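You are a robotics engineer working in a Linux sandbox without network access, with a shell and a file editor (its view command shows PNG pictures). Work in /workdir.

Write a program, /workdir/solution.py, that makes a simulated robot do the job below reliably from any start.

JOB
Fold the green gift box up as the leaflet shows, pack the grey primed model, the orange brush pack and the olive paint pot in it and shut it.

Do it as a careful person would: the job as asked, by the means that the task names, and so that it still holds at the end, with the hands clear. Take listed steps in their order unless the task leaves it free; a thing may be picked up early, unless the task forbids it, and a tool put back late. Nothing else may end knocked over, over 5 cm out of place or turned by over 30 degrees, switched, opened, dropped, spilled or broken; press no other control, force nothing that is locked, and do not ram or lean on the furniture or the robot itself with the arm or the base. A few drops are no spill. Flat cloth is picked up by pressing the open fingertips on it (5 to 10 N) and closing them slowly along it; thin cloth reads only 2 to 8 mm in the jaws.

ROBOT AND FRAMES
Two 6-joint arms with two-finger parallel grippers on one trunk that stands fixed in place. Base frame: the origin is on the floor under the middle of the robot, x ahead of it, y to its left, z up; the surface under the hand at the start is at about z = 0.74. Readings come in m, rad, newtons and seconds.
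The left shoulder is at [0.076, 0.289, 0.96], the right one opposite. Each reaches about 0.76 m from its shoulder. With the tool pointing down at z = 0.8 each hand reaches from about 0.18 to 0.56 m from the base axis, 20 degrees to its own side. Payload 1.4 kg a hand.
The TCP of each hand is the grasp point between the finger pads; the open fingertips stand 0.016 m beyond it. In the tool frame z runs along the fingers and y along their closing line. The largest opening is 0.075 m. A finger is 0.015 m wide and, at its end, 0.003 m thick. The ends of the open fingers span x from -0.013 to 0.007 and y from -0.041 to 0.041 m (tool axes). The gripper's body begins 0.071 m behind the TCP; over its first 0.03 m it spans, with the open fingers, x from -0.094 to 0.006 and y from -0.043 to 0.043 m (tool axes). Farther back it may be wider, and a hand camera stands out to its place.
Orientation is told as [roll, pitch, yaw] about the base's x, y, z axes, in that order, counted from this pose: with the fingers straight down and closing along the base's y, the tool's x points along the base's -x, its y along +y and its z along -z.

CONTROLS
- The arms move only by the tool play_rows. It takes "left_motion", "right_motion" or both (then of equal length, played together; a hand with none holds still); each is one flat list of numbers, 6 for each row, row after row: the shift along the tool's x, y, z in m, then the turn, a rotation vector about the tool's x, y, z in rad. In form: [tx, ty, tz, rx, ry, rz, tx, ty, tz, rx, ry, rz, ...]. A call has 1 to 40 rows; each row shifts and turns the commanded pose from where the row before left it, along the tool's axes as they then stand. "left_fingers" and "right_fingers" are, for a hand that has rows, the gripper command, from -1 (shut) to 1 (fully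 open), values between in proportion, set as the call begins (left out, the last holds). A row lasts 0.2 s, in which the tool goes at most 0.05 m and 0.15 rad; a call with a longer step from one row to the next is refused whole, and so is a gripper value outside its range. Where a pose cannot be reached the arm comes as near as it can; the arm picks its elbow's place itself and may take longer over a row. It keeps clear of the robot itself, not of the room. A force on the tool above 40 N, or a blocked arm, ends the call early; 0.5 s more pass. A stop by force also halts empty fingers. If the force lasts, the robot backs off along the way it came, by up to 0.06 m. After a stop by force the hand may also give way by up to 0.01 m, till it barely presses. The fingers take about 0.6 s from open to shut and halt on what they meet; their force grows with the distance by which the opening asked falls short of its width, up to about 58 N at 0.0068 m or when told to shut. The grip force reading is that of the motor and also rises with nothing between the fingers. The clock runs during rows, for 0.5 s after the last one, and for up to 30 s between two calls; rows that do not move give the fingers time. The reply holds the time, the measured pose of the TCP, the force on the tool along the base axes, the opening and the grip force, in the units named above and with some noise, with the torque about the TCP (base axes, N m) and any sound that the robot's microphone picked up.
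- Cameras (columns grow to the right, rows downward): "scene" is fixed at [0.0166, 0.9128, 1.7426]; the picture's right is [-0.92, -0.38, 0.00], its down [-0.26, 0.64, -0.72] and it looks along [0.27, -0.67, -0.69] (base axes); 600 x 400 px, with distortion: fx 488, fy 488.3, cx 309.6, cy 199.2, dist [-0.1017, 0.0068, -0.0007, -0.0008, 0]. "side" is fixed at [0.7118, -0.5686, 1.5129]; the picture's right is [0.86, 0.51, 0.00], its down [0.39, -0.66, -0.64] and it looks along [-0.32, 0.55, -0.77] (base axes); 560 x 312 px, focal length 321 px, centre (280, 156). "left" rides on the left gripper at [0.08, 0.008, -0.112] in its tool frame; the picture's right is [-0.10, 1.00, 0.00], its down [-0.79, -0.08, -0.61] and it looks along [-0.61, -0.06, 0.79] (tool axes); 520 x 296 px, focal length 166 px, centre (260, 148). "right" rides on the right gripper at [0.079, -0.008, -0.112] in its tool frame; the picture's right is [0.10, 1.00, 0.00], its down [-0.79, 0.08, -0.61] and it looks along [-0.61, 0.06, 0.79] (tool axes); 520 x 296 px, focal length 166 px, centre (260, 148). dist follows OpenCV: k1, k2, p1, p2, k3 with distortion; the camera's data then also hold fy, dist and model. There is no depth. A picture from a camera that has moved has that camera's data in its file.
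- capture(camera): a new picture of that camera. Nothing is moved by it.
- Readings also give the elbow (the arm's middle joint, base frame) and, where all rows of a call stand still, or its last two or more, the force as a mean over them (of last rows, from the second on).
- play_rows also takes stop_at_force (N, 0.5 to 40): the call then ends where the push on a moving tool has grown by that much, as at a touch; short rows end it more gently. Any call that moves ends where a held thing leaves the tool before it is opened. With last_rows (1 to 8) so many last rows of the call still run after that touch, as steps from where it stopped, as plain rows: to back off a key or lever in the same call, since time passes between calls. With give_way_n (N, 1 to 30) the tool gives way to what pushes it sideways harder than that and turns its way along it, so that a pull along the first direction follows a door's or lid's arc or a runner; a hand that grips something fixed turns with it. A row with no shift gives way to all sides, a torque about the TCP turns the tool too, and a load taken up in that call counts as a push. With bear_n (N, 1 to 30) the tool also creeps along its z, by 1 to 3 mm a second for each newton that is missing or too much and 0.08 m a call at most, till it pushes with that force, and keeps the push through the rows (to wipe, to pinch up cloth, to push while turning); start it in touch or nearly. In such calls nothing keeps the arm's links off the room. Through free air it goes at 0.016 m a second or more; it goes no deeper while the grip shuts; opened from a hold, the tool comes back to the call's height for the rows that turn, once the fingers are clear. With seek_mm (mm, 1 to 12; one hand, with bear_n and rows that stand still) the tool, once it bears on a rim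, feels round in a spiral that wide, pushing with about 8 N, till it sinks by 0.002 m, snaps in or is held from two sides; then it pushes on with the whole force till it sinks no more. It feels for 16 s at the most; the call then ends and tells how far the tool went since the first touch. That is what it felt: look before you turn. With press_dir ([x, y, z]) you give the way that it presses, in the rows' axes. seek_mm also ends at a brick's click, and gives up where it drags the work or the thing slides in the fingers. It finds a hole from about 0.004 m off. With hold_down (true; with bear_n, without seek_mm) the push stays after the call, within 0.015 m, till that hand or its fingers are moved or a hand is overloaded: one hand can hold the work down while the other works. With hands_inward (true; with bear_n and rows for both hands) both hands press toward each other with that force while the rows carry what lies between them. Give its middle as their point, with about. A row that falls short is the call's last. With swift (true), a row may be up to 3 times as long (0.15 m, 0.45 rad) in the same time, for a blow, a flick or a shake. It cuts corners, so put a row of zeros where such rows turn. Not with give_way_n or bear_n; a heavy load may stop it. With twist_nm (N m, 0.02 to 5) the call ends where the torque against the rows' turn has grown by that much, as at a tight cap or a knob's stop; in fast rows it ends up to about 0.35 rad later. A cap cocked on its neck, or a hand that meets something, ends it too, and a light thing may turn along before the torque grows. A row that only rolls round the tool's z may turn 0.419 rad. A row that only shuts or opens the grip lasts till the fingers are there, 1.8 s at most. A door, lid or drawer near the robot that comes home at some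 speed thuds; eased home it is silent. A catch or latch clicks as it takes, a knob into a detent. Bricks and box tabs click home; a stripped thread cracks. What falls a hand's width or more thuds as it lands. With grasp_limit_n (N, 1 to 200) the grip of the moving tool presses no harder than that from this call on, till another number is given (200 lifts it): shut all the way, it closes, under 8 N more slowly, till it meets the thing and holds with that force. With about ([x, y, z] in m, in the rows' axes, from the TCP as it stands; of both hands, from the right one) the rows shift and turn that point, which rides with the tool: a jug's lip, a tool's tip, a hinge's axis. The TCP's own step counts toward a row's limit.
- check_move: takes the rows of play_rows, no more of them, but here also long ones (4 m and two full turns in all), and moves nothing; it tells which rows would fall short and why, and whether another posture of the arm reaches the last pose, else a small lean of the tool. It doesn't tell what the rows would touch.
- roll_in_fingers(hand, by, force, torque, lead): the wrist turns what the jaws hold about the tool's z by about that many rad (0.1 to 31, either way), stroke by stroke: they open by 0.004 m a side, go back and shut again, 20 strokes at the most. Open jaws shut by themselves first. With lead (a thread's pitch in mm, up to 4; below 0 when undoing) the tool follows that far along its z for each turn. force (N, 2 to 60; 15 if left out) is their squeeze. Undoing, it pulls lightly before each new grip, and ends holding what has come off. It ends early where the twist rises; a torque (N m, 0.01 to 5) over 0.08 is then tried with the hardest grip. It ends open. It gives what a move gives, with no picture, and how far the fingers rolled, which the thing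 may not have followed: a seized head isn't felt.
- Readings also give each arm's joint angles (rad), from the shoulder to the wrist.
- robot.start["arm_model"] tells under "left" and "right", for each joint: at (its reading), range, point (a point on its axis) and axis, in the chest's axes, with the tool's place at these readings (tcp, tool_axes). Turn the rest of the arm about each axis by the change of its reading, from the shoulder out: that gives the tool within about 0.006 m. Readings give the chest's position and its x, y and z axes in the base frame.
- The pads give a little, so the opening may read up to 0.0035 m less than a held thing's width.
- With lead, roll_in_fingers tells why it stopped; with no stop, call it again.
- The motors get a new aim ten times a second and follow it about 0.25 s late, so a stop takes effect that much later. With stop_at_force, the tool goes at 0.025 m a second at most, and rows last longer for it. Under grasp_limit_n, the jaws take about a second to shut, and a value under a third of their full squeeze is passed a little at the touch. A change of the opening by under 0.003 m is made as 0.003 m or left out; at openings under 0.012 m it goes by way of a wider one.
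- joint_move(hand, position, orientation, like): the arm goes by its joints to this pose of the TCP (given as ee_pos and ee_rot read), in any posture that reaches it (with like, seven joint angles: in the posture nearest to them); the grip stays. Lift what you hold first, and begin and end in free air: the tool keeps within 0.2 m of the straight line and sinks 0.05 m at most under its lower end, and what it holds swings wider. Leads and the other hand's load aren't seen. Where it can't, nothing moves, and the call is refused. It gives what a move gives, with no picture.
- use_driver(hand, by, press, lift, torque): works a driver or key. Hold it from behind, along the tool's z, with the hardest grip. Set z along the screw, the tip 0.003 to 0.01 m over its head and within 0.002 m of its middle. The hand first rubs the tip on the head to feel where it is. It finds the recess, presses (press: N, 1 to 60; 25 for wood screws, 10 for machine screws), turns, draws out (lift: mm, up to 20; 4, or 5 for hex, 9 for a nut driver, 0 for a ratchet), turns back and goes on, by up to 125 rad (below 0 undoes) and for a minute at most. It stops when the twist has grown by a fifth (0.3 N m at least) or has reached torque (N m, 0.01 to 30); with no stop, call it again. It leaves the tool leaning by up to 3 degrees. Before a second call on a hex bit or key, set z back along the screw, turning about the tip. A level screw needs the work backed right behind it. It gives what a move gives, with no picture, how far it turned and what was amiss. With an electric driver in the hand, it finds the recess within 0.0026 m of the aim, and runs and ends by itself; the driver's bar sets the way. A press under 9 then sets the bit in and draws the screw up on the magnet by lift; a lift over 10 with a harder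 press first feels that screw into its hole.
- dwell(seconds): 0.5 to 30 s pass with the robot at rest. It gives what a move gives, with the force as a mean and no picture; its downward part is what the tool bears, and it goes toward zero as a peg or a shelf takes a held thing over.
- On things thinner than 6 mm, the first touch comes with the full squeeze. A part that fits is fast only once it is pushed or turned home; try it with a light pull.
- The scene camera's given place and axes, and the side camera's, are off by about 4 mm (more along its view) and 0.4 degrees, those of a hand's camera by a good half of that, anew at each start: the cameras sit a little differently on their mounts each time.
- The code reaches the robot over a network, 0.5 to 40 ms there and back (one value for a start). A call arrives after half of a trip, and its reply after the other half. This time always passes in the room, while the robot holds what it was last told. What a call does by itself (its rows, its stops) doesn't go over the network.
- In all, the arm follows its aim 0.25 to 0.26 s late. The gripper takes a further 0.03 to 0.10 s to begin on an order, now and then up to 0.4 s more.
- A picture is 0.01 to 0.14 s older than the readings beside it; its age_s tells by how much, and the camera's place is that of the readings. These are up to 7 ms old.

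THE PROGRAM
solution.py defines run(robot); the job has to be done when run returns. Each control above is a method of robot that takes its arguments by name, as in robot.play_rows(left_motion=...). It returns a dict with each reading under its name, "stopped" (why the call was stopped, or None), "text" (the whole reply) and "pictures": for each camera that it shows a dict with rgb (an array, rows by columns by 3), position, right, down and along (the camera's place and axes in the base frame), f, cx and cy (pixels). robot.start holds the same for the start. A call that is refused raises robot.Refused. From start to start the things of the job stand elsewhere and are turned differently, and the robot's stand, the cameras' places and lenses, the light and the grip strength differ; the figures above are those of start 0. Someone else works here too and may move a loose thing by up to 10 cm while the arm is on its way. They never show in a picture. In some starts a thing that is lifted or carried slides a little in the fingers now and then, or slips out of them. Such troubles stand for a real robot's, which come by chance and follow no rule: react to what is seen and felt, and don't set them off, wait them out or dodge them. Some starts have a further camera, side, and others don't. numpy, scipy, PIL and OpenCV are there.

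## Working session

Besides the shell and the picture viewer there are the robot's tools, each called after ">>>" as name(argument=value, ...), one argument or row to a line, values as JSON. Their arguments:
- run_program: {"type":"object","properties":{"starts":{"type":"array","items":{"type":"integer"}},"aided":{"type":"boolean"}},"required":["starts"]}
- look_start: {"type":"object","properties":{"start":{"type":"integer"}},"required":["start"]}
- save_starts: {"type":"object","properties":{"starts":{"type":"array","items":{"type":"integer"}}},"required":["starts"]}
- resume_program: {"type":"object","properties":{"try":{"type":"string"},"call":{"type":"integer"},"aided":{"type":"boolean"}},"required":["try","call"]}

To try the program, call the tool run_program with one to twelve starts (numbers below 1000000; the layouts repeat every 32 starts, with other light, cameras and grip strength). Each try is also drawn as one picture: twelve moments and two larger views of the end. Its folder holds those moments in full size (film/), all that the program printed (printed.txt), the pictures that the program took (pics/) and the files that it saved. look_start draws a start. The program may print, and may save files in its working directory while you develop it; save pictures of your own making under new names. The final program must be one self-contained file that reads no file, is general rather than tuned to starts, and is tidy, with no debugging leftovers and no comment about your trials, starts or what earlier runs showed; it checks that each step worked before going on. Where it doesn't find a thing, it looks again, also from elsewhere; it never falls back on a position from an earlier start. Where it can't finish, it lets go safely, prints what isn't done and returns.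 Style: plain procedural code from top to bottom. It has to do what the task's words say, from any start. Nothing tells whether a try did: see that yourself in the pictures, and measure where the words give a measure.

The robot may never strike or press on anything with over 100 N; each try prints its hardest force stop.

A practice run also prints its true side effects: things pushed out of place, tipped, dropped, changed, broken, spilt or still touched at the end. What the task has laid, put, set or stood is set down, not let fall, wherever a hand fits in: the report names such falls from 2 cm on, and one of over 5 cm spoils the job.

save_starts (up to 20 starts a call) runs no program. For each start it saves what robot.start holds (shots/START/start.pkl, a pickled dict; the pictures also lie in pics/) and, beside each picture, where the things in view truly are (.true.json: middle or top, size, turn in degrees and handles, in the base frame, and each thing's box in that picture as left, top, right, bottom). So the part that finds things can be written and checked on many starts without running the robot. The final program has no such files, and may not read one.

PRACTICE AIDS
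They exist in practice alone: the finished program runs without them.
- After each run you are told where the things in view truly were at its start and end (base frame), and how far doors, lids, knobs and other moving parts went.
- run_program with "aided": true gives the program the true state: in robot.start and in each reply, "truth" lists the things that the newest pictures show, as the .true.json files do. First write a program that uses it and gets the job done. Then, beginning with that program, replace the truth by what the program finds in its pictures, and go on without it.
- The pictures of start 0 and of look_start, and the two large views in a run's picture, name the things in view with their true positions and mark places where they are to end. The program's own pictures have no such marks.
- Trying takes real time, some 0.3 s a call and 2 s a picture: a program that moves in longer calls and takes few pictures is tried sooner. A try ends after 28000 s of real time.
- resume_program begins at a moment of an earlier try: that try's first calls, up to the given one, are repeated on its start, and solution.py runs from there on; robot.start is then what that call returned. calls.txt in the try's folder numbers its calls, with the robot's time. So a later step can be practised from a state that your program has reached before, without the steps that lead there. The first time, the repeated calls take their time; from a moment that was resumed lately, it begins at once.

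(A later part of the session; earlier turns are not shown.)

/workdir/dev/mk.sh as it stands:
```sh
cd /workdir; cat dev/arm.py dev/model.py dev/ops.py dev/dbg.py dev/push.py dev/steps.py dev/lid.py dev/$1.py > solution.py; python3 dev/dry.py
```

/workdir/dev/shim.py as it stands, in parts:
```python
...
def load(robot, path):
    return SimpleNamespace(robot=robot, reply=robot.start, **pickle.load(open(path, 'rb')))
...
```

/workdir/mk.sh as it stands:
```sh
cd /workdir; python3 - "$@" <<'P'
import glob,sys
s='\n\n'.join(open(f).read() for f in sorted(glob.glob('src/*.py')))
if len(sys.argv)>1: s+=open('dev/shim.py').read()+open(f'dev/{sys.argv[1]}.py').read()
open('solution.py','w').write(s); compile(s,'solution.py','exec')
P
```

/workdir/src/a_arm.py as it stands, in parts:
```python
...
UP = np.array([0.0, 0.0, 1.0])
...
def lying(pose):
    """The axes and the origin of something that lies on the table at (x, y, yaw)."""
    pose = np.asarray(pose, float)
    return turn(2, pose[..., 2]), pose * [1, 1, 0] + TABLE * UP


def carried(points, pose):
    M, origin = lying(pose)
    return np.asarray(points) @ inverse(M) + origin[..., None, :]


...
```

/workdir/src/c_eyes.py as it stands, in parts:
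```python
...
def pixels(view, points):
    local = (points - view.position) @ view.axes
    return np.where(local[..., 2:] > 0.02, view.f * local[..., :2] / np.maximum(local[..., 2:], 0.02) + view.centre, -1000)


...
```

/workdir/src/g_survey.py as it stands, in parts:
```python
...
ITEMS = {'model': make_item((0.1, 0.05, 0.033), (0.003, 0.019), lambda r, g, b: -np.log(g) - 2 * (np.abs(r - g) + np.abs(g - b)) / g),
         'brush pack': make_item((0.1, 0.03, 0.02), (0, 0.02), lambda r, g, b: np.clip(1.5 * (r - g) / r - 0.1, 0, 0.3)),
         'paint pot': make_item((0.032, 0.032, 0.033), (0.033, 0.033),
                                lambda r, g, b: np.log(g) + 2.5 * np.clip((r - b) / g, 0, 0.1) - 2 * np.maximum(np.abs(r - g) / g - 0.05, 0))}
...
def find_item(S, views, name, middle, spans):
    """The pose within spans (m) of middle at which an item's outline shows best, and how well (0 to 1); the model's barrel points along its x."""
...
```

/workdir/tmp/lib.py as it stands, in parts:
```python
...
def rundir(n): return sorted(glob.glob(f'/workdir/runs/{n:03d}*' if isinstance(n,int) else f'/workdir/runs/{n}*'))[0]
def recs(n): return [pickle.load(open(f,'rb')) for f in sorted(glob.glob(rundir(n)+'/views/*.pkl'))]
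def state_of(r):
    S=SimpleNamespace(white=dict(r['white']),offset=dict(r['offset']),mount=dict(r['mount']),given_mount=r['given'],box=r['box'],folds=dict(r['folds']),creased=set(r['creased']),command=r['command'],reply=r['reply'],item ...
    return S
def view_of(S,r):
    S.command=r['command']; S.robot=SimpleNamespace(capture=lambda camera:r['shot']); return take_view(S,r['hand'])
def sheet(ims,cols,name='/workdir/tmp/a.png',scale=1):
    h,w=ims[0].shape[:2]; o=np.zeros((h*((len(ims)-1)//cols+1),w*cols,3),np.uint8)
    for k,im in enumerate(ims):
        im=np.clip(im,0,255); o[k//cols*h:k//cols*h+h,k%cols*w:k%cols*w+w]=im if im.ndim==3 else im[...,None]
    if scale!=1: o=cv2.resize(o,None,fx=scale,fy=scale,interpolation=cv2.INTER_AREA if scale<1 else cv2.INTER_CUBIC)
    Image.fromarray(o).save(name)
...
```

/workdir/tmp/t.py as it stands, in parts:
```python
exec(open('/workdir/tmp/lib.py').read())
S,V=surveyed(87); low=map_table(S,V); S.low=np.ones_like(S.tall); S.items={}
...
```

```bash
cd /workdir; cat src/j_box.py src/k_fold.py src/l_main.py
```

```text
# ---------------------------------------------------------------- moving the box

ENOUGH = 0.45


def usual_place(S, stage):
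    """Where both hands reach best for the sides (stage 0), the walls (1) and the lid (2)."""
    x, y, yaw = ((0.41, 0.085, 33), (0.4, 0.04, -5), (0.42, 0.04, 17))[stage]
    return np.array([max(x, S.edge + 0.105), y, np.radians(yaw)])


def best_place(S, tasks, usual):
    """The pose of the box, not far from the usual one, at which the hardest of these jobs is easiest."""
    things, known, best = item_spheres(S), {}, (0, 0, 0)

    def merit(k):
        if k not in known:
            score = min(choose(S, task, usual + np.multiply(k, [0.015, 0.02, 0.12]), things)[0] for task in tasks)
            known[k] = min(score, 0.7) - 0.025 * length(k), score
        return known[k]

    moves = sorted(zip(*grid(range(-4, 4), range(-3, 3), range(-3, 3))), key=length)
    for k in moves:
        if 0.7 - 0.025 * length(k) < merit(best)[0] or (len(known) > 90 and merit(best)[1] > 0.25):
            break
        best = max(best, k, key=merit)
    return merit(best)[1], usual + np.multiply(best, [0.015, 0.02, 0.12])


def box_path(S, goal):
    """Poses that lead the box to goal, turning it about the middle of the card."""
    middle = (over_box(S) - lying(S.box)[1]) @ turn(2, S.box[2])
    ends = [np.r_[carried([middle], pose)[0, :2], yaw] for pose, yaw in ((S.box, S.box[2]), (goal, S.box[2] + wrap(goal[2] - S.box[2])))]
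    return np.array([np.r_[carried([-middle], pose)[0, :2], pose[2]] for pose in np.linspace(*ends, 5)])


def path_room(S, path):
    points, things = card_points(S.box, S.folds, 'outline'), np.concatenate([NOTHING, *item_spheres(S)])
    rooms = [min(card_room(S, points, pose), gap(spheres(moved_points(S, card_points(S.box, S.folds), pose), 0), things) / 0.012) for pose in path]
    return min(rooms[1:]) - min(rooms[0] - 0.3, 0)


def slide_holds(S, path):
    """Two holds, well apart, with which the hands can slide the card along path; None if there are none."""
    spots = np.array([(x, y, 0) for x in (0, -60, 60) for y in (-155, -100, -40, 40, 100, 165, 240)]) / 1000
    k, line, flip, lean = grid(np.arange(len(spots)), np.arange(4) * np.pi / 4, (1, -1), np.radians([0, -18, 18, -34, 34, -47, 47]))
    points = carried(spots, path)[:, k]
    steps = [step(0, 60), step(0, 11), step(0, 3, push=(0, -4))] + [step(0, 3, push=(0, -11))] * 7 + [step(0, 3), step(0, 60)]
    ways = make_ways(S, SIDE, [(points[j], turn(2, line)) for j in (0, 0, 0, 0, 0, 1, 2, 3, 4, 4, 4, 4)], steps, flip, lean, 0.3 * np.abs(lean), 0.0, low_corner=True)
    heading = np.gradient(points, axis=0).transpose(1, 0, 2)
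    ways.poses[3][:, 4:9] += 4.6 * heading / np.maximum(length(heading), 0.002)[..., None]
    best = {}
    for way in options(S, [keep_off_card(S, ways, [0, 3], margin=0.003)], S.box, item_spheres(S)):
        best.setdefault((way.hand, k[way.index]), []).append(way)
    pairs = []
    for a, b in ((a, b) for (h, i), A in best.items() for (g, j), B in best.items() if h < g and length(spots[i] - spots[j]) > 0.11 for a in A[:2] for b in B[:2]):
        score = min(a.score, b.score, *[(gap(a.shape[:, j].reshape(-1, 4), b.shape[:, j]) - 0.015) / 0.03 for j in (3, 6, 9)])
        pairs.append((score > 0.25, score - a.cost - b.cost + 2 * min(length(a.poses[0][3] - b.poses[0][3]), 0.25), len(pairs), (a, b)))
    return max(pairs)[3] if pairs and max(pairs)[0] else None


def slide(S, goal):
    """Slides the card toward goal under the fingertips of both hands, as far as they reach in one stroke."""
    change = np.r_[(goal - S.box)[:2], wrap(goal[2] - S.box[2])]
    middle, most = box_path(S, goal), min(1.2, 0.8 / max(abs(change[2]), 0.01))
    for share in most * np.array([1, 0.8, 0.6, 0.4, 0.25]):
        for aside in ((0, 0), (-0.03, 0), (0, -0.04), (-0.06, 0), (0.03, 0), (-0.03, -0.06), (0, 0.04))[:1 if share > 0.9 else None]:
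            pivot = np.r_[over_box(S)[:2] + share * (moved_points(S, over_box(S), middle[-1]) - over_box(S))[:2] + aside, S.box[2] + share * change[2]]
            path = box_path(S, np.r_[carried([(lying(S.box)[1] - over_box(S)) @ turn(2, S.box[2])], pivot)[0, :2], pivot[2]])
            holds = path_room(S, path) > 0.2 and slide_holds(S, path)
            if holds:
                for way in holds:
                    make_room(S, way)
                    pin(S, way)
                together(S, [(way, range(4, 12)) for way in holds], [0.015] + [0.006] * 4 + [0.015, 0.025, 0.03])
                S.box = path[3] + 0.3 * (path[4] - path[3])
                return
    raise GiveUp('the blank cannot be slid to where it can be folded')


def drag(S, goal):
    """Draws the box to goal by a wall that stands; False if none can be held all the way."""
    path, sets = box_path(S, goal), []
    for name in ['front wall'] if S.folds['inner wall'] > 60 else [name for name in SIDES if S.folds[name] > 60]:
        grip = [step(-3.3, 25, back=back) if name == 'front wall' else polar(S.folds[name], 28, back=back) for back in [55] + [0] * 5 + [55]]
        ways = crease_ways(S, name, grip, (0, -25, 25), range(-30, 31, 15), 0.04)
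        keep_off_card(S, ways, [1], [name, 'wall top', 'inner wall', 'near front ear', 'far front ear'], 0.04)
        ways.poses = moved(ways.poses, S.box, path[[0, 0, 1, 2, 3, 4, 4]])
        sets.append(ways)
    for way in options(S, sets, S.box, item_spheres(S))[:1] if path_room(S, path) > 0 else ():
        if way.score > 0.25:
            make_room(S, way)
            arrive(S, way)
            follow(S, way, [1], fix=1)
            grip_card(S, way, 1)
            follow(S, way, range(2, 6), 0.012, fix=1)
            play(S, {way.hand: [S.command[way.hand]]}, still=2, jaws=0.035)
            follow(S, way, [6])
            S.box = path[-1]
            return True
    return False


def move_box(S, goal):
    for _ in range(10):
        if length((goal - S.box)[:2]) < 0.008 and abs(wrap(goal[2] - S.box[2])) < 0.06:
            return
        if not drag(S, goal):
            slide(S, goal)
        look(S)


def prepare(S, stage, make, *details):
    """The ways to do a job, after the box is moved to a better place for it if need be."""
    for _ in range(3):
        task = make(S, *details)
        score, ways = choose(S, task, S.box, item_spheres(S))
        if score >= ENOUGH:
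            break
        better, goal = best_place(S, [task], usual_place(S, stage))
        if better < score + 0.12 and score > 0.1 or better <= 0:
            break
        move_box(S, goal)
        ways = []
    if not ways:
        score, ways = choose(S, make(S, *details), S.box, item_spheres(S))
    if not ways:
        raise GiveUp('the hands do not reach the box as they must')
    for way in ways:
        make_room(S, way)
    return ways
# ---------------------------------------------------------------- folding

SIDES = ('far side', 'near side')
EARS = ('far front ear', 'near front ear', 'far back ear', 'near back ear')


def pin(S, way):
    arrive(S, way)
    follow(S, way, [1], 0.03, fix=1)
    follow(S, way, [2, 3], (0.004, 0.02))


def unpin(S, way):
    follow(S, way, [2, 1, 0], (0.03, 0.01, 0.03))


def grip_card(S, way, k, speed=0.02, still=3):
    follow(S, way, [k], speed, jaws=0, still=still, grasp_limit_n=200)
    if width(S, way.hand) < 0.0008:
        raise Miss('the fingers missed the card')


def release(S, way, jaws):
    play(S, {way.hand: [S.command[way.hand]]}, still=2, jaws=jaws)


def expect(S, name, angle):
    S.creased.add(name)
    S.folds[name] = angle


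def fold_over(S, way, name, first):
    """Turns a gripped side up and well past upright, brings it back and lets it go."""
    expect(S, name, 67)
    follow(S, way, range(first, first + 5), 0.012, still=10)
    follow(S, way, range(first + 5, first + 8))
    release(S, way, 0.04)
    follow(S, way, [first + 8])


def raise_far_side(S):
    """The near side is pinned and the blank tipped up on that crease by its far edge, which then stays up high enough to be gripped."""
    work, aid = prepare(S, 0, sweep_job)
    pin(S, aid)
    arrive(S, work)
    glance(S, work.hand)
    follow(S, work, [1, 2], (0.03, 0.004))
    follow(S, work, range(3, 12), 0.012, still=8)
    follow(S, work, range(12, 16), 0.015)
    expect(S, 'near side', 13)
    S.folds['roll'] = 13
    try:
        for grip in options(S, far_side_job(S, [work.hand]).work, S.box)[:1]:
            follow(S, grip, [0], jaws=grip.opening)
            follow(S, grip, [1])
            grip_card(S, grip, 1)
            unpin(S, aid)
            S.folds['roll'] = 0
            route(S, aid.hand, home(aid.hand))
            fold_over(S, grip, 'far side', 2)
    finally:
        S.folds['roll'] = 0


def raise_near_side(S):
    way, = prepare(S, 0, near_side_job)
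    arrive(S, way)
    glance(S, way.hand)
    follow(S, way, [1], 0.03, fix=1)
    follow(S, way, [2, 3], (0.004, 0.008))
    grip_card(S, way, 4)
    fold_over(S, way, 'near side', 5)


def press_side(S, name):
    """Presses a side far inward for a while, so that it springs back no further than upright."""
    work, aid = prepare(S, 0, press_job, name)
    pin(S, aid)
    arrive(S, work)
    follow(S, work, range(1, 6), 0.015)
    wait(S, 28)
    expect(S, name, 90)
    for ear in EARS:
        if PANELS[ear].parent == name:
            expect(S, ear, -20)
    follow(S, work, range(6, 10), 0.025)
    unpin(S, aid)


def fold_ear(S, name, top):
    work, aid = prepare(S, 1, ear_job, name, top)
    pin(S, aid)
    arrive(S, work, 0.075 if S.folds[name] < 30 else 0.04)
    glance(S, work.hand)
    follow(S, work, [1])
    grip_card(S, work, 2, 0.006, 2)
    expect(S, name, 0.6 * top)
    follow(S, work, range(3, 7), 0.015, still=2)
    wait(S, 20)
    follow(S, work, [7, 8])
    release(S, work, 0.024)
    follow(S, work, [9], 0.03)
    unpin(S, aid)


def raise_front(S):
    """One hand lifts the box by its near side, so that the other gets a finger under the inner wall and can draw the front wall up."""
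    work, aid = prepare(S, 1, front_job)
    arrive(S, aid, 0.045)
    glance(S, aid.hand)
    follow(S, aid, [1])
    grip_card(S, aid, 1)
    follow(S, aid, [2])
    arrive(S, work)
    follow(S, work, [1], fix=1)
    follow(S, work, [2], 0.01)
    grip_card(S, work, 3)
    for name, angle in (('front wall', 56), ('wall top', 5), ('inner wall', 5)):
        expect(S, name, angle)
    together(S, [(aid, [3, 4]), (work, [4, 5])], still=1)
    together(S, [(aid, [5, 5]), (work, [6, 7])], still=4)
    wait(S, 25)
    follow(S, work, [8, 9])
    release(S, work, 0.04)
    follow(S, work, [10])
    follow(S, aid, [6], still=2)
    release(S, aid, 0.04)
    follow(S, aid, [7])


def straighten(S, name):
    way, = prepare(S, 1, upright_job, name, 94)
    arrive(S, way)
    follow(S, way, [1])
    grip_card(S, way, 2, still=5)
    release(S, way, 0.03)
    follow(S, way, [0])


def roll_in(S):
    """Pushes the front wall upright, rolls the inner wall over the ears, squeezes the two together and presses the tabs into the floor."""
    work, aid = prepare(S, 1, roll_job)
    pin(S, aid)
    arrive(S, work)
    follow(S, work, [1, 2])
    follow(S, work, range(3, 9), 0.01)
    wait(S, 10)
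    for name in ('front wall', 'wall top', 'inner wall', 'near front ear', 'far front ear'):
        expect(S, name, 90)
    S.sounds = ''
    follow(S, work, [9], 0.008, still=2)
    follow(S, work, [10], 0.012, still=1)
    follow(S, work, [11], 0.006, jaws=0, grasp_limit_n=24, still=12)
    follow(S, work, [12], 0.01, still=4)
    follow(S, work, [13])
    release(S, work, 0.02)
    follow(S, work, [14])
    follow(S, work, [15], jaws=0, grasp_limit_n=200, still=2, fix=1)
    for k in (16, 17, 18):
        if 'click' not in S.sounds:
            follow(S, work, [k], 0.01, still=2)
    follow(S, work, [19, 20])
    unpin(S, aid)


def hold_wall(S, way):
    arrive(S, way)
    follow(S, way, [1], fix=1)
    grip_card(S, way, 1)


def leave_wall(S, way):
    follow(S, way, [1])
    release(S, way, 0.035)
    follow(S, way, [0])


def raise_back(S):
    """One hand tips the tray on its front crease, so that the other can take the flap and draw lid and back wall up."""
    work, aid = prepare(S, 1, back_job)
    hold_wall(S, aid)
    follow(S, aid, [2, 3], 0.015, still=2)
    S.folds['pitch'] = 25
    try:
        arrive(S, work, 0.075)
    finally:
        del S.folds['pitch']
    follow(S, work, [1], 0.015)
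    grip_card(S, work, 1)
    for name, angle in (('back wall', 42), ('lid', 0), ('flap', 0)):
        expect(S, name, angle)
    together(S, [(aid, [4, 5]), (work, [2, 3])])
    follow(S, work, range(4, 8), still=2)
    wait(S, 25)
    follow(S, work, [8, 9])
    release(S, work, 0.05)
    follow(S, work, [10])
    leave_wall(S, aid)


def twist(S, name, top, seconds):
    """Grips a wing or the flap and turns it about its crease to top, while the other hand holds the box down."""
    first = 35 if name == 'flap' and S.folds[name] < 25 else min(S.folds[name] + 45, 100)
    work, aid = prepare(S, 2, twist_job, name, first, top, (0, -30, 30) if name == 'flap' else (0, 20, -22))
    hold_wall(S, aid)
    follow(S, aid, [2])
    arrive(S, work, 0.075)
    follow(S, work, [1], still=1)
    grip_card(S, work, 2, 0.004)
    expect(S, name, (0.59 if seconds else 0.5) * top)
    follow(S, work, [3, 4], still=2)
    if seconds:
        wait(S, seconds)
    follow(S, work, [5, 6])
    release(S, work, 0.03)
    follow(S, work, [7])
    leave_wall(S, aid)


def shut(S):
    """One hand brings the lid over and presses it down; the other first holds the box and then pushes the flap in behind the inner wall."""
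    work, aid = prepare(S, 2, shut_job)
    arrive(S, aid)
    follow(S, aid, [1], still=2, fix=1)
    follow(S, aid, [2, 3], (0.004, 0.02), still=2)
    arrive(S, work, 0.0)
    for name in ('back wall', 'lid', 'flap', 'near wing', 'far wing', 'near back ear', 'far back ear'):
        expect(S, name, 90)
    follow(S, work, range(1, 8), 0.012, still=1)
    follow(S, work, [8], 0.012, jaws=0.072, still=1)
    follow(S, aid, range(4, 8), 0.015)
    follow(S, work, [9, 10], 0.006, still=1)
    for k in range(5):
        together(S, [(work, [11 + k]), (aid, [8 + k])], 0.006, still=1)
    follow(S, aid, [13, 14], 0.015)
    route(S, aid.hand, home(aid.hand), 0.0)
    follow(S, work, [16], 0.012, still=2)
    wait(S, 25)
    follow(S, work, [17, 18], 0.012)
# ---------------------------------------------------------------- the job

def until(S, what, done, action, tries=4, check=look):
    """Does an action, and looks at what came of it, till it has worked."""
    for _ in range(tries):
        if done():
            return
        try:
            action()
        except Miss:
            let_go(S)
        if check:
            check(S)
    if not done():
        raise GiveUp(f'could not {what}')


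def get_ready(S):
    for hand in SIDE:
        settle(S, hand)
        route(S, hand, home(hand), 0.0)
    survey(S)


def clear_table(S):
    until(S, 'set the items aside', lambda: not any(in_the_way(S, name) for name in ITEMS),
          lambda: set_aside(S, [name for name in ITEMS if in_the_way(S, name)]), 12, None)


def place_blank(S):
    look(S)
    move_box(S, best_place(S, [sweep_job(S), near_side_job(S)], usual_place(S, 0))[1])
    take_bearings(S, BLANK_VIEWS, True)


def fold_sides(S):
    until(S, 'raise the far side', lambda: S.folds['far side'] > 45, lambda: raise_far_side(S))
    until(S, 'raise the near side', lambda: S.folds['near side'] > 45, lambda: raise_near_side(S))
    for name in SIDES:
        until(S, 'crease the sides', lambda: S.folds[name] > 84, lambda: press_side(S, name))


def fold_ears(S):
    for name, top, least in zip(EARS, (130, 130, 148, 148), (68, 68, 80, 80)):
        until(S, 'fold the ears in', lambda: S.folds[name] > least, lambda: fold_ear(S, name, top))


def fold_front(S):
    until(S, 'raise the front wall', lambda: S.folds['front wall'] > 45, lambda: raise_front(S))
    for name in SIDES:
        until(S, 'set the sides upright', lambda: S.folds[name] > 85, lambda: straighten(S, name))


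def lock_front(S):
    until(S, 'lock the inner wall', lambda: S.folds['inner wall'] > 75, lambda: roll_in(S))


def fold_back(S):
    until(S, 'raise the back wall', lambda: S.folds['back wall'] > 30, lambda: raise_back(S))


def fold_lid(S):
    for name in ('far wing', 'near wing'):
        until(S, 'fold the wings in', lambda: S.folds[name] > 35, lambda: twist(S, name, 105, 0))
        until(S, 'fold the wings in', lambda: S.folds[name] > 84, lambda: twist(S, name, 152, 20))
    until(S, 'fold the flap in', lambda: S.folds['flap'] > 45, lambda: twist(S, 'flap', 120, 0))


def pack_items(S):
    for name in ITEMS:
        until(S, f'pack the {name}', lambda: is_packed(S, name), lambda: pack(S, name), 8)


def shut_box(S):
    until(S, 'shut the lid', lambda: S.folds['lid'] > 80, lambda: shut(S), 1)


STAGES = (get_ready, clear_table, place_blank, fold_sides, fold_ears, fold_front, lock_front, fold_back, fold_lid, pack_items, shut_box)
```

```bash
cd /workdir; cat dev/shim.py dev/r1.py; cat tmp/lib.py
```

```text
# ================= dev shim
import pickle, time, os, traceback
np.set_printoptions(precision=3, suppress=True, linewidth=200)
class Spy:
    def __init__(s, r): s.r = r; s.start = r.start; s.Refused = r.Refused; s.truth = {}; s.log = open('log.txt', 'a'); s.note(r.start); s.n = 0
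    def note(s, r):
        for t in r.get('truth', []):
            s.truth[t['name'].replace('green gift box', '').strip() or 'box'] = dict(t, time=r.get('time'))
    def __getattr__(s, n):
        def f(**k):
            r = getattr(s.r, n)(**k); s.note(r); s.n += 1; s.last = r
            for l in r.get('text', '').split('\n'):
                if l.strip() and not l.startswith(('time', 'left_', 'right_', 'chest', 'left joints', 'right joints', 'truth', 'taken')): print('  >>', n, r.get('time'), l[:200], file=s.log, flush=True)
            return r
        return f
def dump(S, name):
    pickle.dump({k: v for k, v in S.__dict__.items() if k not in ('robot', 'reply')}, open(name + '.pkl', 'wb'))
def load(robot, path):
    return SimpleNamespace(robot=robot, reply=robot.start, **pickle.load(open(path, 'rb')))
_take_view = take_view
def take_view(S, hand):
    view = _take_view(S, hand)
    os.makedirs('views', exist_ok=True)
    pickle.dump(dict(reply={k: v for k, v in S.reply.items() if k not in ('text', 'pictures', 'truth')}, shot=S.robot.last, hand=hand, command=dict(S.command), offset=dict(S.offset), mount=dict(S.mount), given=S.given_mount, box=S.box, folds=dict(S.folds),
                     creased=set(S.creased), truth=dict(S.robot.truth), white=dict(S.white)), open(f'views/{len(os.listdir("views")):03d}.pkl', 'wb'))
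    return view
SHORT={'near side':'NS','far side':'FS','near front ear':'NF','far front ear':'FF','near back ear':'NB','far back ear':'FB','front wall':'FW','wall top':'WT','inner wall':'IW','back wall':'BW','lid':'LID','near wing':'NW','far wing':'FWi','flap':'FL'}
def tname(n): return n.replace('near','left').replace('far','right').replace('wing','lid wing').replace('flap','lid flap')
def say(S, *a):
    print(f"{S.reply['time']:.0f}s", *a, file=S.robot.log, flush=True)
def report(S):
    T = S.robot.truth; s = f"box {S.box[0]:.3f} {S.box[1]:.3f} {np.degrees(wrap(S.box[2])):.0f}"
    if 'box' in T:
        s += ' off ' + str(np.r_[(S.box[:2] - T['box']['centre'][:2]) * 1e3, np.degrees(wrap(S.box[2] - np.radians(T['box']['yaw'])))].round(1))
    for n, k in SHORT.items():
        t = T.get(tname(n), {}).get('now')
        if n in S.creased or abs(t or 0) > 3: s += f" {k}={S.folds[n]:.0f}" + ('' if t is None or abs(t - S.folds[n]) < 2.5 else f"({t:.0f})")
    return s
def traced(name, after=None):
    f = globals()[name]
    def g(S, *a, **k):
        if not after: say(S, name, *[x.round(3) if isinstance(x, np.ndarray) else x for x in a if isinstance(x, (str, int, np.ndarray))])
        try: r = f(S, *a, **k)
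        except (Miss, GiveUp) as e:
            if not getattr(e, 'told', 0): say(S, '!!', type(e).__name__, e, [x.name + ':' + str(x.lineno) for x in traceback.extract_tb(e.__traceback__) if x.name != 'g'][:4]); e.told = 1
            raise
        if after: say(S, ' ', name, after(S, r, *a))
        return r
    globals()[name] = g
for n in ('raise_far_side', 'raise_near_side', 'press_side', 'fold_ear', 'raise_front', 'straighten', 'roll_in', 'raise_back', 'twist', 'shut', 'slide', 'carry_item', 'rake', 'seek_item', 'move_box', 'let_go'): traced(n)
traced('look', lambda S, r: report(S))
traced('take_bearings', lambda S, r, *a: f"{len(S.rounds[-1])} {report(S)} " + str({h[0]: np.degrees(S.offset[h]).round(1).tolist() for h in SIDE}))
traced('survey', lambda S, r: f"edge {S.edge:.3f} " + str({n: p.round(3).tolist() for n, p in S.items.items()}))
traced('prepare', lambda S, r, *a: ' '.join(f'{w.hand[0]}{w.index}:{w.score:.2f}' for w in r))
traced('best_place', lambda S, r, *a: f'{r[0]:.2f} {r[1]}')
traced('sight_item', lambda S, r, h, n, sp: f'{r*1e3:.0f} {S.items[n]}')
traced('glance', lambda S, r, h: f'{r.found.sum():.0f}/{r.due.sum():.0f} {((r.box - S.box) * [1e3, 1e3, 57]).round(1)}')
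traced('grip_card', lambda S, r, w, *a: f'{width(S, w.hand)*1e3:.1f}')
_until = until
def until(S, *a, **k):
    dump(S, f"s{S.robot.n:04d}"); return _until(S, *a, **k)
def go(robot, first=0, last=99, state=None):
    robot = Spy(robot); S = load(robot, state) if state else begin(robot); t = time.time()
    try:
        for k, stage in list(enumerate(STAGES))[first:last + 1]:
            dump(S, f'stage{k}'); say(S, f'## {k} {stage.__name__} call {robot.n} real {time.time() - t:.0f}'); stage(S)
        dump(S, f'stage{k + 1}'); print('done', stage.__name__, robot.n, report(S))
    except (GiveUp, Miss) as e:
        print('gave up', stage.__name__, e, report(S)); dump(S, 'end')
    return S
def run(robot): go(robot, 0, 3)
import glob,pickle,sys,time,os
exec('\n\n'.join(open(f).read() for f in sorted(glob.glob('/workdir/src/*.py'))))
np.set_printoptions(precision=3,suppress=True,linewidth=200)
from PIL import Image
def rundir(n): return sorted(glob.glob(f'/workdir/runs/{n:03d}*' if isinstance(n,int) else f'/workdir/runs/{n}*'))[0]
def recs(n): return [pickle.load(open(f,'rb')) for f in sorted(glob.glob(rundir(n)+'/views/*.pkl'))]
def state_of(r):
    S=SimpleNamespace(white=dict(r['white']),offset=dict(r['offset']),mount=dict(r['mount']),given_mount=r['given'],box=r['box'],folds=dict(r['folds']),creased=set(r['creased']),command=r['command'],reply=r['reply'],items={})
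    return S
def view_of(S,r):
    S.command=r['command']; S.robot=SimpleNamespace(capture=lambda camera:r['shot']); return take_view(S,r['hand'])
def sheet(ims,cols,name='/workdir/tmp/a.png',scale=1):
    h,w=ims[0].shape[:2]; o=np.zeros((h*((len(ims)-1)//cols+1),w*cols,3),np.uint8)
    for k,im in enumerate(ims):
        im=np.clip(im,0,255); o[k//cols*h:k//cols*h+h,k%cols*w:k%cols*w+w]=im if im.ndim==3 else im[...,None]
    if scale!=1: o=cv2.resize(o,None,fx=scale,fy=scale,interpolation=cv2.INTER_AREA if scale<1 else cv2.INTER_CUBIC)
    Image.fromarray(o).save(name)
def true_box(r):
    t=r['truth']['box']; return np.r_[t['centre'][:2],np.radians(t['yaw'])]
def draw(view,box,folds,reach=3):
    im=np.clip(view.rgb,0,255).astype(np.uint8).copy(); im=cv2.resize(im,None,fx=2,fy=2,interpolation=cv2.INTER_CUBIC)
    e=expected_edges(view,frames(box,folds)); o=edge_offsets(view,e,reach)
    for uv,d in zip(e.uv,o): cv2.circle(im,tuple(np.int32((uv*2+0.5)*16)),16,(255,0,0) if np.isnan(d) else (255,255,0) if abs(d)>1 else (0,0,255),-1,shift=4)
    return im
def surveyed(n):
    R=recs(n)[:12]; S=state_of(R[0]); S.white={}
    V=[view_of(S,r) for r in R]
    box=search_box(V[:2]+V[3::5],S.folds,np.array([0.47,0.17,0]),(0.2,0.3,np.pi),0.025)
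    seen=[s for s in (sight_blank(S,v,box) for v in V) if s]
    for s in seen: s.box=box
    calibrate(S,[seen])
    for v in V: place_camera(S,v)
    S.truth=R[-1]['truth']
    return S,V
TN={'model':'grey primed model','brush pack':'orange brush pack','paint pot':'olive paint pot'}
def gauge(S,tb,t):
    """true item -> calibrated frame via the box"""
    a=S.box[2]-tb[2]; return np.r_[S.box[:2]+turn(2,a)[:2,:2]@(np.array(t['centre'][:2])-tb[:2]),np.radians(t['yaw'])+a]
def item_error(S,tb,truth,n,pose):
    t=gauge(S,tb,truth[TN[n]]); t[2]-=np.pi/2*(n=='model'); d=(pose[:2]-t[:2])@turn(2,t[2] if n!='paint pot' else 0)[:2,:2]*1e3
    a=np.degrees(wrap(pose[2]-t[2])); return d.round().astype(int),round(a if n=='model' else (a+90)%180-90) if n!='paint pot' else 0
import json
EDGE={**{s:0.2 for s in (11,16)},**{s:0.235 for s in (2,6,7,9,14,21,22,23,24,26,28,30,31)},**{s:0.285 for s in (0,1,4,5,10,12,13,27,29)},**{s:0.34 for s in (3,8,15,17,18,19,20,25)}}
def layout(s):
    T={}
    for f in glob.glob(f'/workdir/shots/{s}/pics/*.true.json'):
        d=json.load(open(f)); T.update({t['name']:t for t in (d if isinstance(d,list) else d['things'])})
    st=pickle.load(open(f'/workdir/shots/{s}/start.pkl','rb')); S=begin(SimpleNamespace(start=st)); S.edge=EDGE[s]; S.tall=np.ones_like(S.low)
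    P=lambda t:np.r_[t['centre'][:2],np.radians(t['yaw'])]
    S.box=P(T['green gift box'])
    for n,t in TN.items():
        p=P(T[t])
        if n=='model': p[2]-=np.pi/2; p[:2]-=0.016*np.array([np.cos(p[2]),np.sin(p[2])])
        S.items[n]=p
    S.T=T
    return S
```

```bash
cd /workdir; ./mk.sh r1
```

```text
(no output)
```

>>> run_program(
  starts=[22],
  aided=true,
)

```text
start 22: the program ran to its end; ended at 531 s after 251 calls; force stops 0; side effects: none; picture: runs/088_start22/film.png
truly, at the start (base frame, m): green gift box middle [0.38, 0.076, 0.741], turned 2.0 degrees; grey primed model middle [0.477, -0.145, 0.757], turned -62.0 degrees; green gift box inside top [0.38, 0.078, 0.743], turned 2.0 degrees; orange brush pack middle [0.321, -0.212, 0.75], turned 0.0 degrees; olive paint pot middle [0.309, -0.15, 0.756], turned -64.0 degrees; green gift box left side middle [0.264, 0.073, 0.741], turned to 0.0 degrees (shut 90.0, open 0.0); green gift box left back ear middle [0.261, 0.173, 0.741], turned to 0.0 degrees (shut 90.0, open 0.0); green gift box back wall middle [0.377, 0.177, 0.741], turned to -0.0 degrees (shut 90.0, open 0.0); green gift box inner wall middle [0.384, -0.081, 0.741], turned to -0.0 degrees (shut 90.0, open 0.0); green gift box wall top middle [0.383, -0.053, 0.741], turned to -0.0 degrees (shut 90.0, open 0.0); green gift box left front ear middle [0.267, -0.03, 0.741], turned to -0.0 degrees (shut 90.0, open 0.0); green gift box front wall middle [0.383, -0.025, 0.741], turned to -0.0 degrees (shut 90.0, open 0.0); green gift box left lid wing middle [0.268, 0.273, 0.741], turned to 0.0 degrees (shut 90.0, open 0.0); green gift box lid middle [0.374, 0.273, 0.741], turned to 0.0 degrees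 (shut 90.0, open 0.0); green gift box right side middle [0.496, 0.079, 0.741], turned to 0.0 degrees (shut 90.0, open 0.0); green gift box right back ear middle [0.493, 0.18, 0.741], turned to 0.0 degrees (shut 90.0, open 0.0)
truly, at the end (base frame, m): green gift box middle [0.437, 0.108, 0.742], turned 32.0 degrees; grey primed model middle [0.484, -0.271, 0.757], turned -53.0 degrees; green gift box inside top [0.436, 0.109, 0.743], turned 32.0 degrees; orange brush pack middle [0.321, -0.212, 0.75], turned 0.0 degrees; olive paint pot middle [0.313, -0.293, 0.756], turned -62.0 degrees; green gift box left side middle [0.362, 0.061, 0.766], turned to 96.8 degrees (shut 90.0, open 0.0); green gift box left front ear middle [0.396, -0.03, 0.768], turned to -43.1 degrees (shut 90.0, open 0.0); green gift box left back ear middle [0.297, 0.129, 0.768], turned to -43.4 degrees (shut 90.0, open 0.0); green gift box lid middle [0.332, 0.275, 0.741], turned to 0.0 degrees (shut 90.0, open 0.0); green gift box lid flap middle [0.283, 0.352, 0.742], turned to 0.2 degrees (shut 90.0, open 0.0); green gift box right lid wing middle [0.42, 0.334, 0.742], turned to 0.1 degrees (shut 90.0, open 0.0); green gift box right back ear middle [0.468, 0.245, 0.766], turned to -15.5 degrees (shut 90.0, open 0.0); green gift box left lid wing middle [0.241, 0.221, 0.742], turned to 1.3 degrees (shut 90.0, open 0.0); green gift box front wall middle [0.491, 0.022, 0.742], turned to -0.0 degrees (shut 90.0, open 0.0); green gift box back wall middle [0.383, 0.194, 0.742], turned to -0.0 degrees (shut 90.0, open 0.0); green gift box wall top middle [0.506, -0.001, 0.742], turned to 0.0 degrees (shut 90.0, open 0.0)
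truly, parts that move: green gift box left side turns from 90 (shut) to 0 (open) degrees: 0 at the start, 0 to 161.7 on the way, 96.8 at the end; green gift box left back ear turns from 90 (shut) to 0 (open) degrees: 0 at the start, -76.2 to 0.2 on the way, -43.4 at the end; green gift box back wall turns from 90 (shut) to 0 (open) degrees: -0 at the start, -0.1 to 13.8 on the way, -0 at the end; green gift box inner wall turns from 90 (shut) to 0 (open) degrees: -0 at the start, -0.1 to -0 on the way, 0 at the end; green gift box wall top turns from 90 (shut) to 0 (open) degrees: -0 at the start, -0.1 to -0 on the way, 0 at the end; green gift box left front ear turns from 90 (shut) to 0 (open) degrees: -0 at the start, -75.8 to 0.5 on the way, -43.1 at the end; green gift box front wall turns from 90 (shut) to 0 (open) degrees: -0 at the start, -0 to 2.2 on the way, -0 at the end; green gift box left lid wing turns from 90 (shut) to 0 (open) degrees: 0 at the start, 0 to 1.4 on the way, 1.3 at the end
done fold_sides 251 box 0.444 0.096 30 off [  6.5 -12.5  -1.6] NS=96 FS=92(89) NF=-43 FF=-17 NB=-37(-43) FB=-15
```

```bash
cd /workdir; cat runs/088*/log.txt | cut -c1-220
```

```text
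0s ## 0 get_ready call 0 real 0
40s   take_bearings 9 box 0.380 0.065 -0 off [ -0.1 -11.   -2.3] {'l': [-1.9, -1.6, 0.8, -3.5, 0.5, -0.4], 'r': [-1.8, -0.9, 1.0, 1.7, 0.1, 1.1]}
40s   survey edge 0.236 {'model': [0.483, -0.152, -2.701], 'brush pack': [0.312, -0.221, -0.021], 'paint pot': [0.301, -0.159, 0.0]}
40s ## 1 clear_table call 26 real 39
40s carry_item model [ 0.476 -0.28  -2.618] False
52s !! Miss the model is not where it was ['sight_item:1269']
52s let_go
61s seek_item model
75s carry_item model [ 0.476 -0.28  -2.618] False
81s   sight_item 2 [ 0.481 -0.153 -2.694]
83s   sight_item 8 [ 0.479 -0.155 -2.59 ]
83s carry_item model [ 0.476 -0.28  -2.618] False
86s   sight_item 6 [ 0.481 -0.152 -2.636]
87s   sight_item 156 [ 0.48  -0.153  0.555]
87s carry_item model [ 0.476 -0.28   0.524] False
90s   sight_item 156 [ 0.481 -0.152 -2.631]
90s carry_item model [ 0.476 -0.28  -2.618] False
92s   sight_item 4 [ 0.482 -0.152 -2.695]
94s !! Miss the model is not where it was ['sight_item:1269']
94s let_go
102s seek_item model
117s carry_item model [ 0.476 -0.28  -2.618] False
123s   sight_item 3 [ 0.481 -0.154 -2.703]
125s   sight_item 3 [ 0.481 -0.152 -2.693]
142s   sight_item 10 [ 0.482 -0.277 -2.537]
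142s carry_item paint pot [ 0.296 -0.3    0.   ] False
145s   sight_item 3 [ 0.298 -0.158  0.   ]
147s   sight_item 1 [ 0.298 -0.158  0.   ]
165s   sight_item 2 [ 0.297 -0.301  0.   ]
165s ## 2 place_blank call 111 real 154
171s   look box 0.379 0.064 -0 off [ -1.  -11.7  -2.2]
171s   best_place 0.69 [0.41  0.085 0.576]
171s move_box [0.41  0.085 0.576]
171s slide [0.41  0.085 0.576]
203s   look box 0.408 0.082 25 off [  0.9 -11.9  -2.1]
203s slide [0.41  0.085 0.576]
232s   look box 0.413 0.083 30 off [  1.1 -12.6  -2.2]
274s   take_bearings 10 box 0.417 0.083 30 off [  5.3 -13.3  -2.2] {'l': [-2.1, -1.1, 0.2, -3.4, 0.8, -0.7], 'r': [-2.2, 0.2, -0.4, 2.4, -0.1, 0.7]}
274s ## 3 fold_sides call 163 real 264
274s raise_far_side
282s   prepare l20:0.80 r16:0.69
295s   glance 101/121 [ 0.8  0.  -0.3]
312s !! Miss the fingers missed the card ['grip_card:1515']
312s let_go
333s raise_far_side
337s   prepare l20:0.80 r16:0.69
349s   glance 40/106 [-0.7 -2.   0.1]
366s   grip_card 2.2
391s raise_near_side
395s   prepare l39:0.80
398s   glance 71/88 [ 0.1 -3.3  1. ]
404s   grip_card 2.2
421s press_side far side
421s   prepare l21:0.57 r160:0.80
476s press_side near side
478s   prepare r2:0.80 l460:0.80
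```

View /workdir/runs/088_start22/film.png

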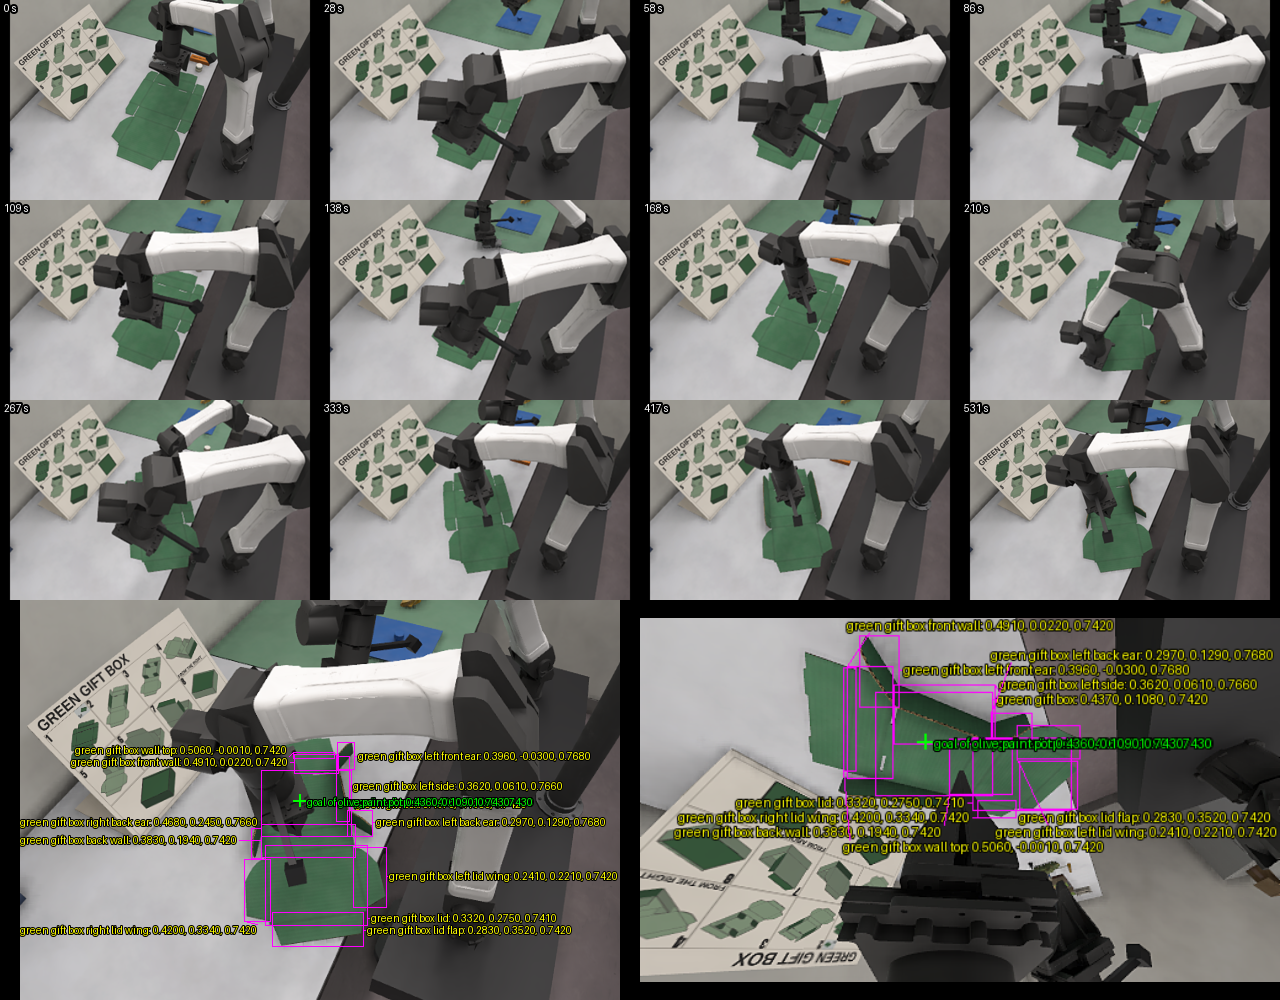

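```bash
cd /workdir; export OMP_NUM_THREADS=1 OPENBLAS_NUM_THREADS=1
sed -i 's/^_until = until$/_until = until; _until.__defaults__ = (4, look)/' dev/shim.py
cat > tmp/t1.py <<'E'
exec(open('/workdir/tmp/lib.py').read())
R=recs(88)
for k,r in enumerate(R): print(k,r['hand'][0],round(r['reply']['time']),end=' | ')
ims=[]
for k in [10,15,16,17,18,19,20,21,26,27,28,29]:
    r=R[k]; S=state_of(r); v=view_of(S,r); im=np.clip(v.rgb,0,255).astype(np.uint8).copy()
    cv2.putText(im,f"{k} {r['reply']['time']:.0f}",(5,20),0,0.6,(255,0,0),2); ims.append(im)
sheet(ims,3)
E
python3 tmp/t1.py
```

```text
0 l 12 | 1 l 15 | 2 l 17 | 3 l 20 | 4 l 23 | 5 r 28 | 6 r 31 | 7 r 34 | 8 r 37 | 9 r 40 | 10 r 52 | 11 l 65 | 12 l 68 | 13 r 72 | 14 r 75 | 15 r 81 | 16 r 83 | 17 r 86 | 18 r 87 | 19 r 90 | 20 r 92 | 21 r 94 | 22 l 107 | 23 l 109 | 24 r 114 | 25 r 117 | 26 r 123 | 27 r 125 | 28 r 142 | 29 r 145 | 30 r 147 | 31 r 165 | 32 l 168 | 33 r 171 | 34 l 200 | 35 r 203 | 36 l 228 | 37 r 232 | 38 l 238 | 39 l 240 | 40 l 245 | 41 l 248 | 42 l 252 | 43 r 260 | 44 r 263 | 45 r 267 | 46 r 270 | 47 r 274 | 48 l 295 | 49 l 329 | 50 r 333 | 51 l 349 | 52 l 387 | 53 r 391 | 54 l 398 | 55 l 417 | 56 r 421 | 57 l 471 | 58 r 476 | 59 l 527 | 60 r 531 | 
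```

View /workdir/tmp/a.png

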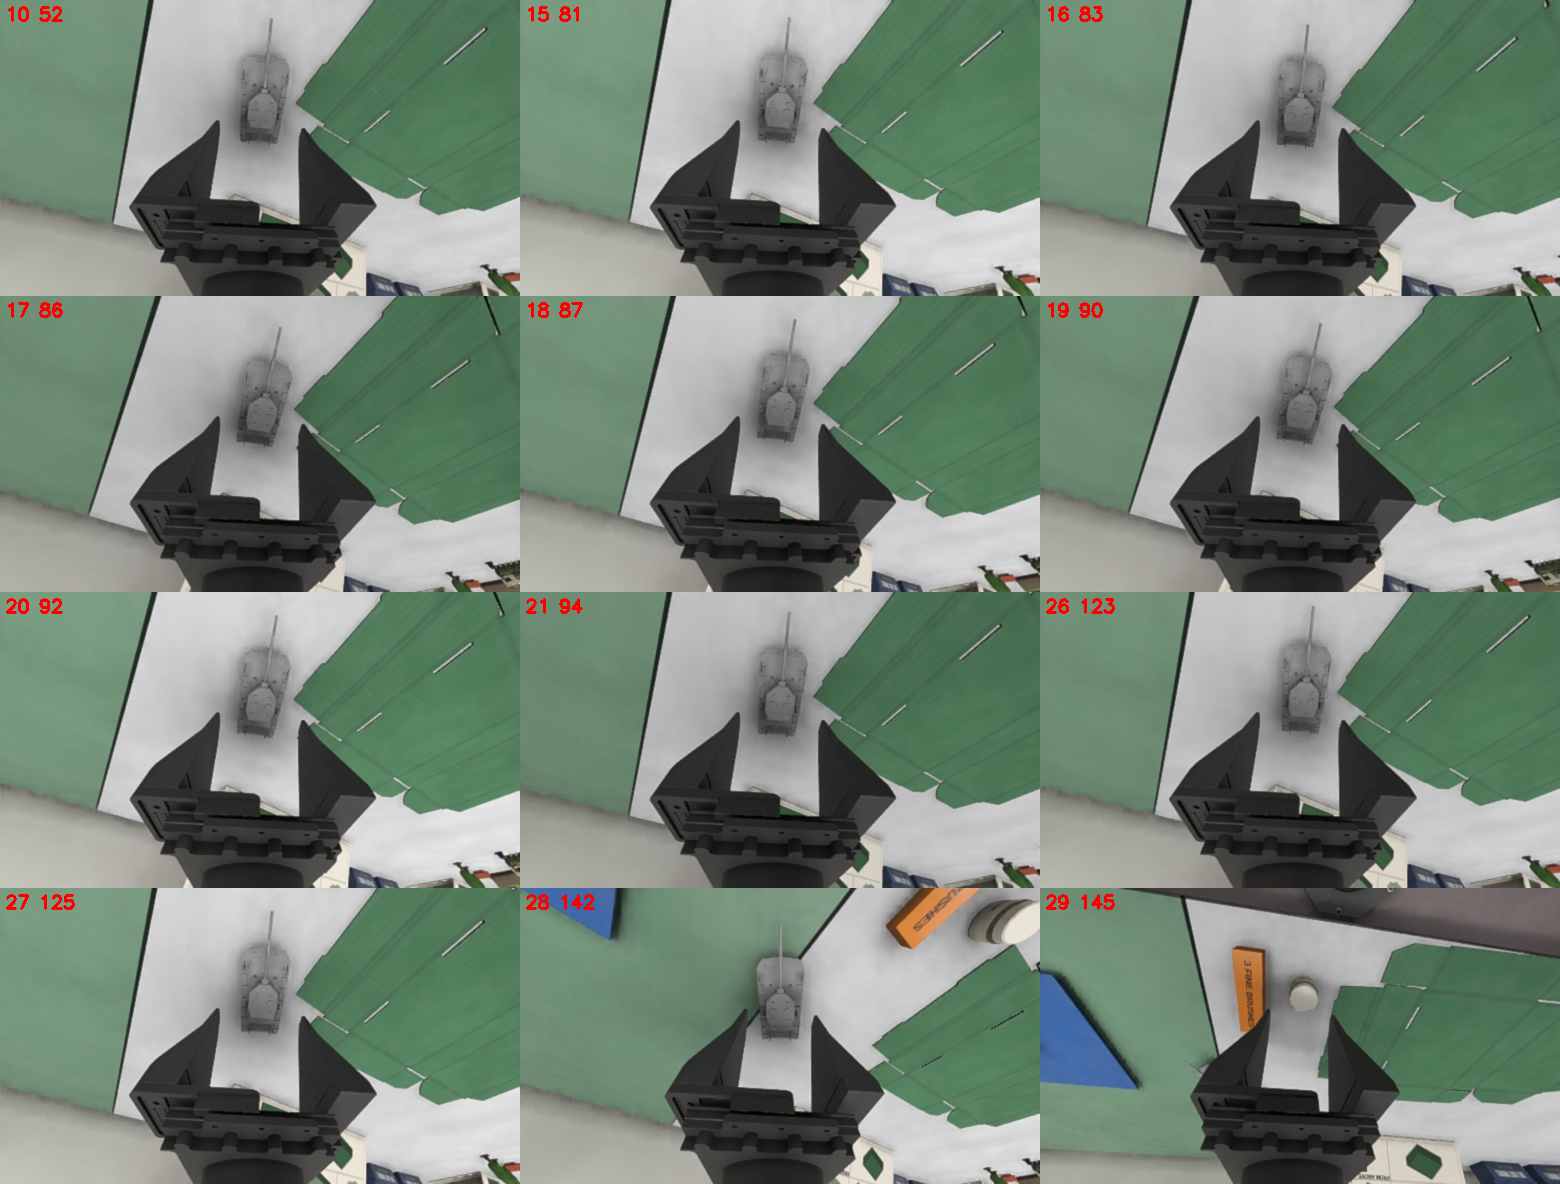

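```bash
cd /workdir; export OMP_NUM_THREADS=1 OPENBLAS_NUM_THREADS=1
cat > tmp/t2.py <<'E'
exec(open('/workdir/tmp/lib.py').read())
R=recs(88); S0=pickle.load(open(rundir(88)+'/stage1.pkl','rb'))
def tex(g):
    l=np.log(g); return np.abs(l-cv2.GaussianBlur(l,(0,0),1.5))
base=ITEMS['model'].colour
variants={'base':base,
 'tex':lambda r,g,b: base(r,g,b)+3*np.minimum(cv2.GaussianBlur(tex(g),(0,0),1.5),0.05),
 'x2':lambda r,g,b: 1.6*base(r,g,b)}
ims=[]
for name,f in variants.items():
    ITEMS['model'].colour=f; print(name)
    for k in [10,15,16,17,18,19,20,21,26,27,28]:
        r=R[k]; S=state_of(r); S.tall=S0['tall']; S.edge=S0['edge']; v=view_of(S,r)
        p,q=find_item(S,[v],'model',(0.48,-0.153) if k<28 else (0.48,-0.28),(0.03,0.03))
        print(' ',k,p,round(q,2),end='')
        if k in(21,28):
            im=np.clip((f(*cv2.split(v.rgb+10))+5.4)*250,0,255)[:200,160:360]; im=cv2.cvtColor(cv2.resize(im.astype(np.uint8),None,fx=2.5,fy=2.5),cv2.COLOR_GRAY2RGB)
            it=ITEMS['model']; P=carried(it.rim,p); o=it.outward@lying(p)[0].T; P=P+UP*np.where(((v.position-P)*o).sum(-1)>0,*it.rims)[:,None]
            for uv in pixels(v,P): cv2.circle(im,tuple(np.int32((uv-[160,0]+.5)*2.5)),2,(255,0,0),-1)
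            ims.append(im)
    print()
sheet(ims[:4],4)
E
python3 tmp/t2.py
```

```text
base
  10 [ 0.481 -0.152 -2.688] 0.6  15 [ 0.481 -0.153 -2.694] 0.57  16 [ 0.481 -0.154 -2.693] 0.6  17 [ 0.481 -0.152 -2.639] 0.55  18 [ 0.48  -0.154 -2.695] 0.63  19 [ 0.481 -0.152 -2.637] 0.57  20 [ 0.482 -0.152 -2.695] 0.61  21 [ 0.482 -0.154 -2.685] 0.57  26 [ 0.481 -0.154 -2.698] 0.61  27 [ 0.481 -0.152 -2.693] 0.59  28 [ 0.481 -0.278 -2.529] 0.68
tex
  10 [ 0.481 -0.152 -2.686] 0.64  15 [ 0.481 -0.153 -2.708] 0.63  16 [ 0.481 -0.154 -2.697] 0.64  17 [ 0.48  -0.151 -2.616] 0.58  18 [ 0.48  -0.154 -2.694] 0.66  19 [ 0.481 -0.152 -2.637] 0.62  20 [ 0.482 -0.152 -2.701] 0.66  21 [ 0.482 -0.153 -2.676] 0.6  26 [ 0.48  -0.151  0.592] 0.54  27 [ 0.48  -0.152 -2.696] 0.63  28 [ 0.48  -0.279 -2.526] 0.68
x2
  10 [ 0.48  -0.153 -2.674] 0.67  15 [ 0.479 -0.154 -2.718] 0.65  16 [ 0.478 -0.154  0.591] 0.56  17 [ 0.48  -0.153 -2.626] 0.63  18 [ 0.479 -0.153 -2.651] 0.66  19 [ 0.481 -0.152 -2.631] 0.67  20 [ 0.481 -0.152 -2.61 ] 0.67  21 [ 0.494 -0.148 -2.653] 0.47  26 [ 0.48  -0.15   0.601] 0.61  27 [ 0.478 -0.152 -2.659] 0.63  28 [ 0.479 -0.28  -2.521] 0.68
```

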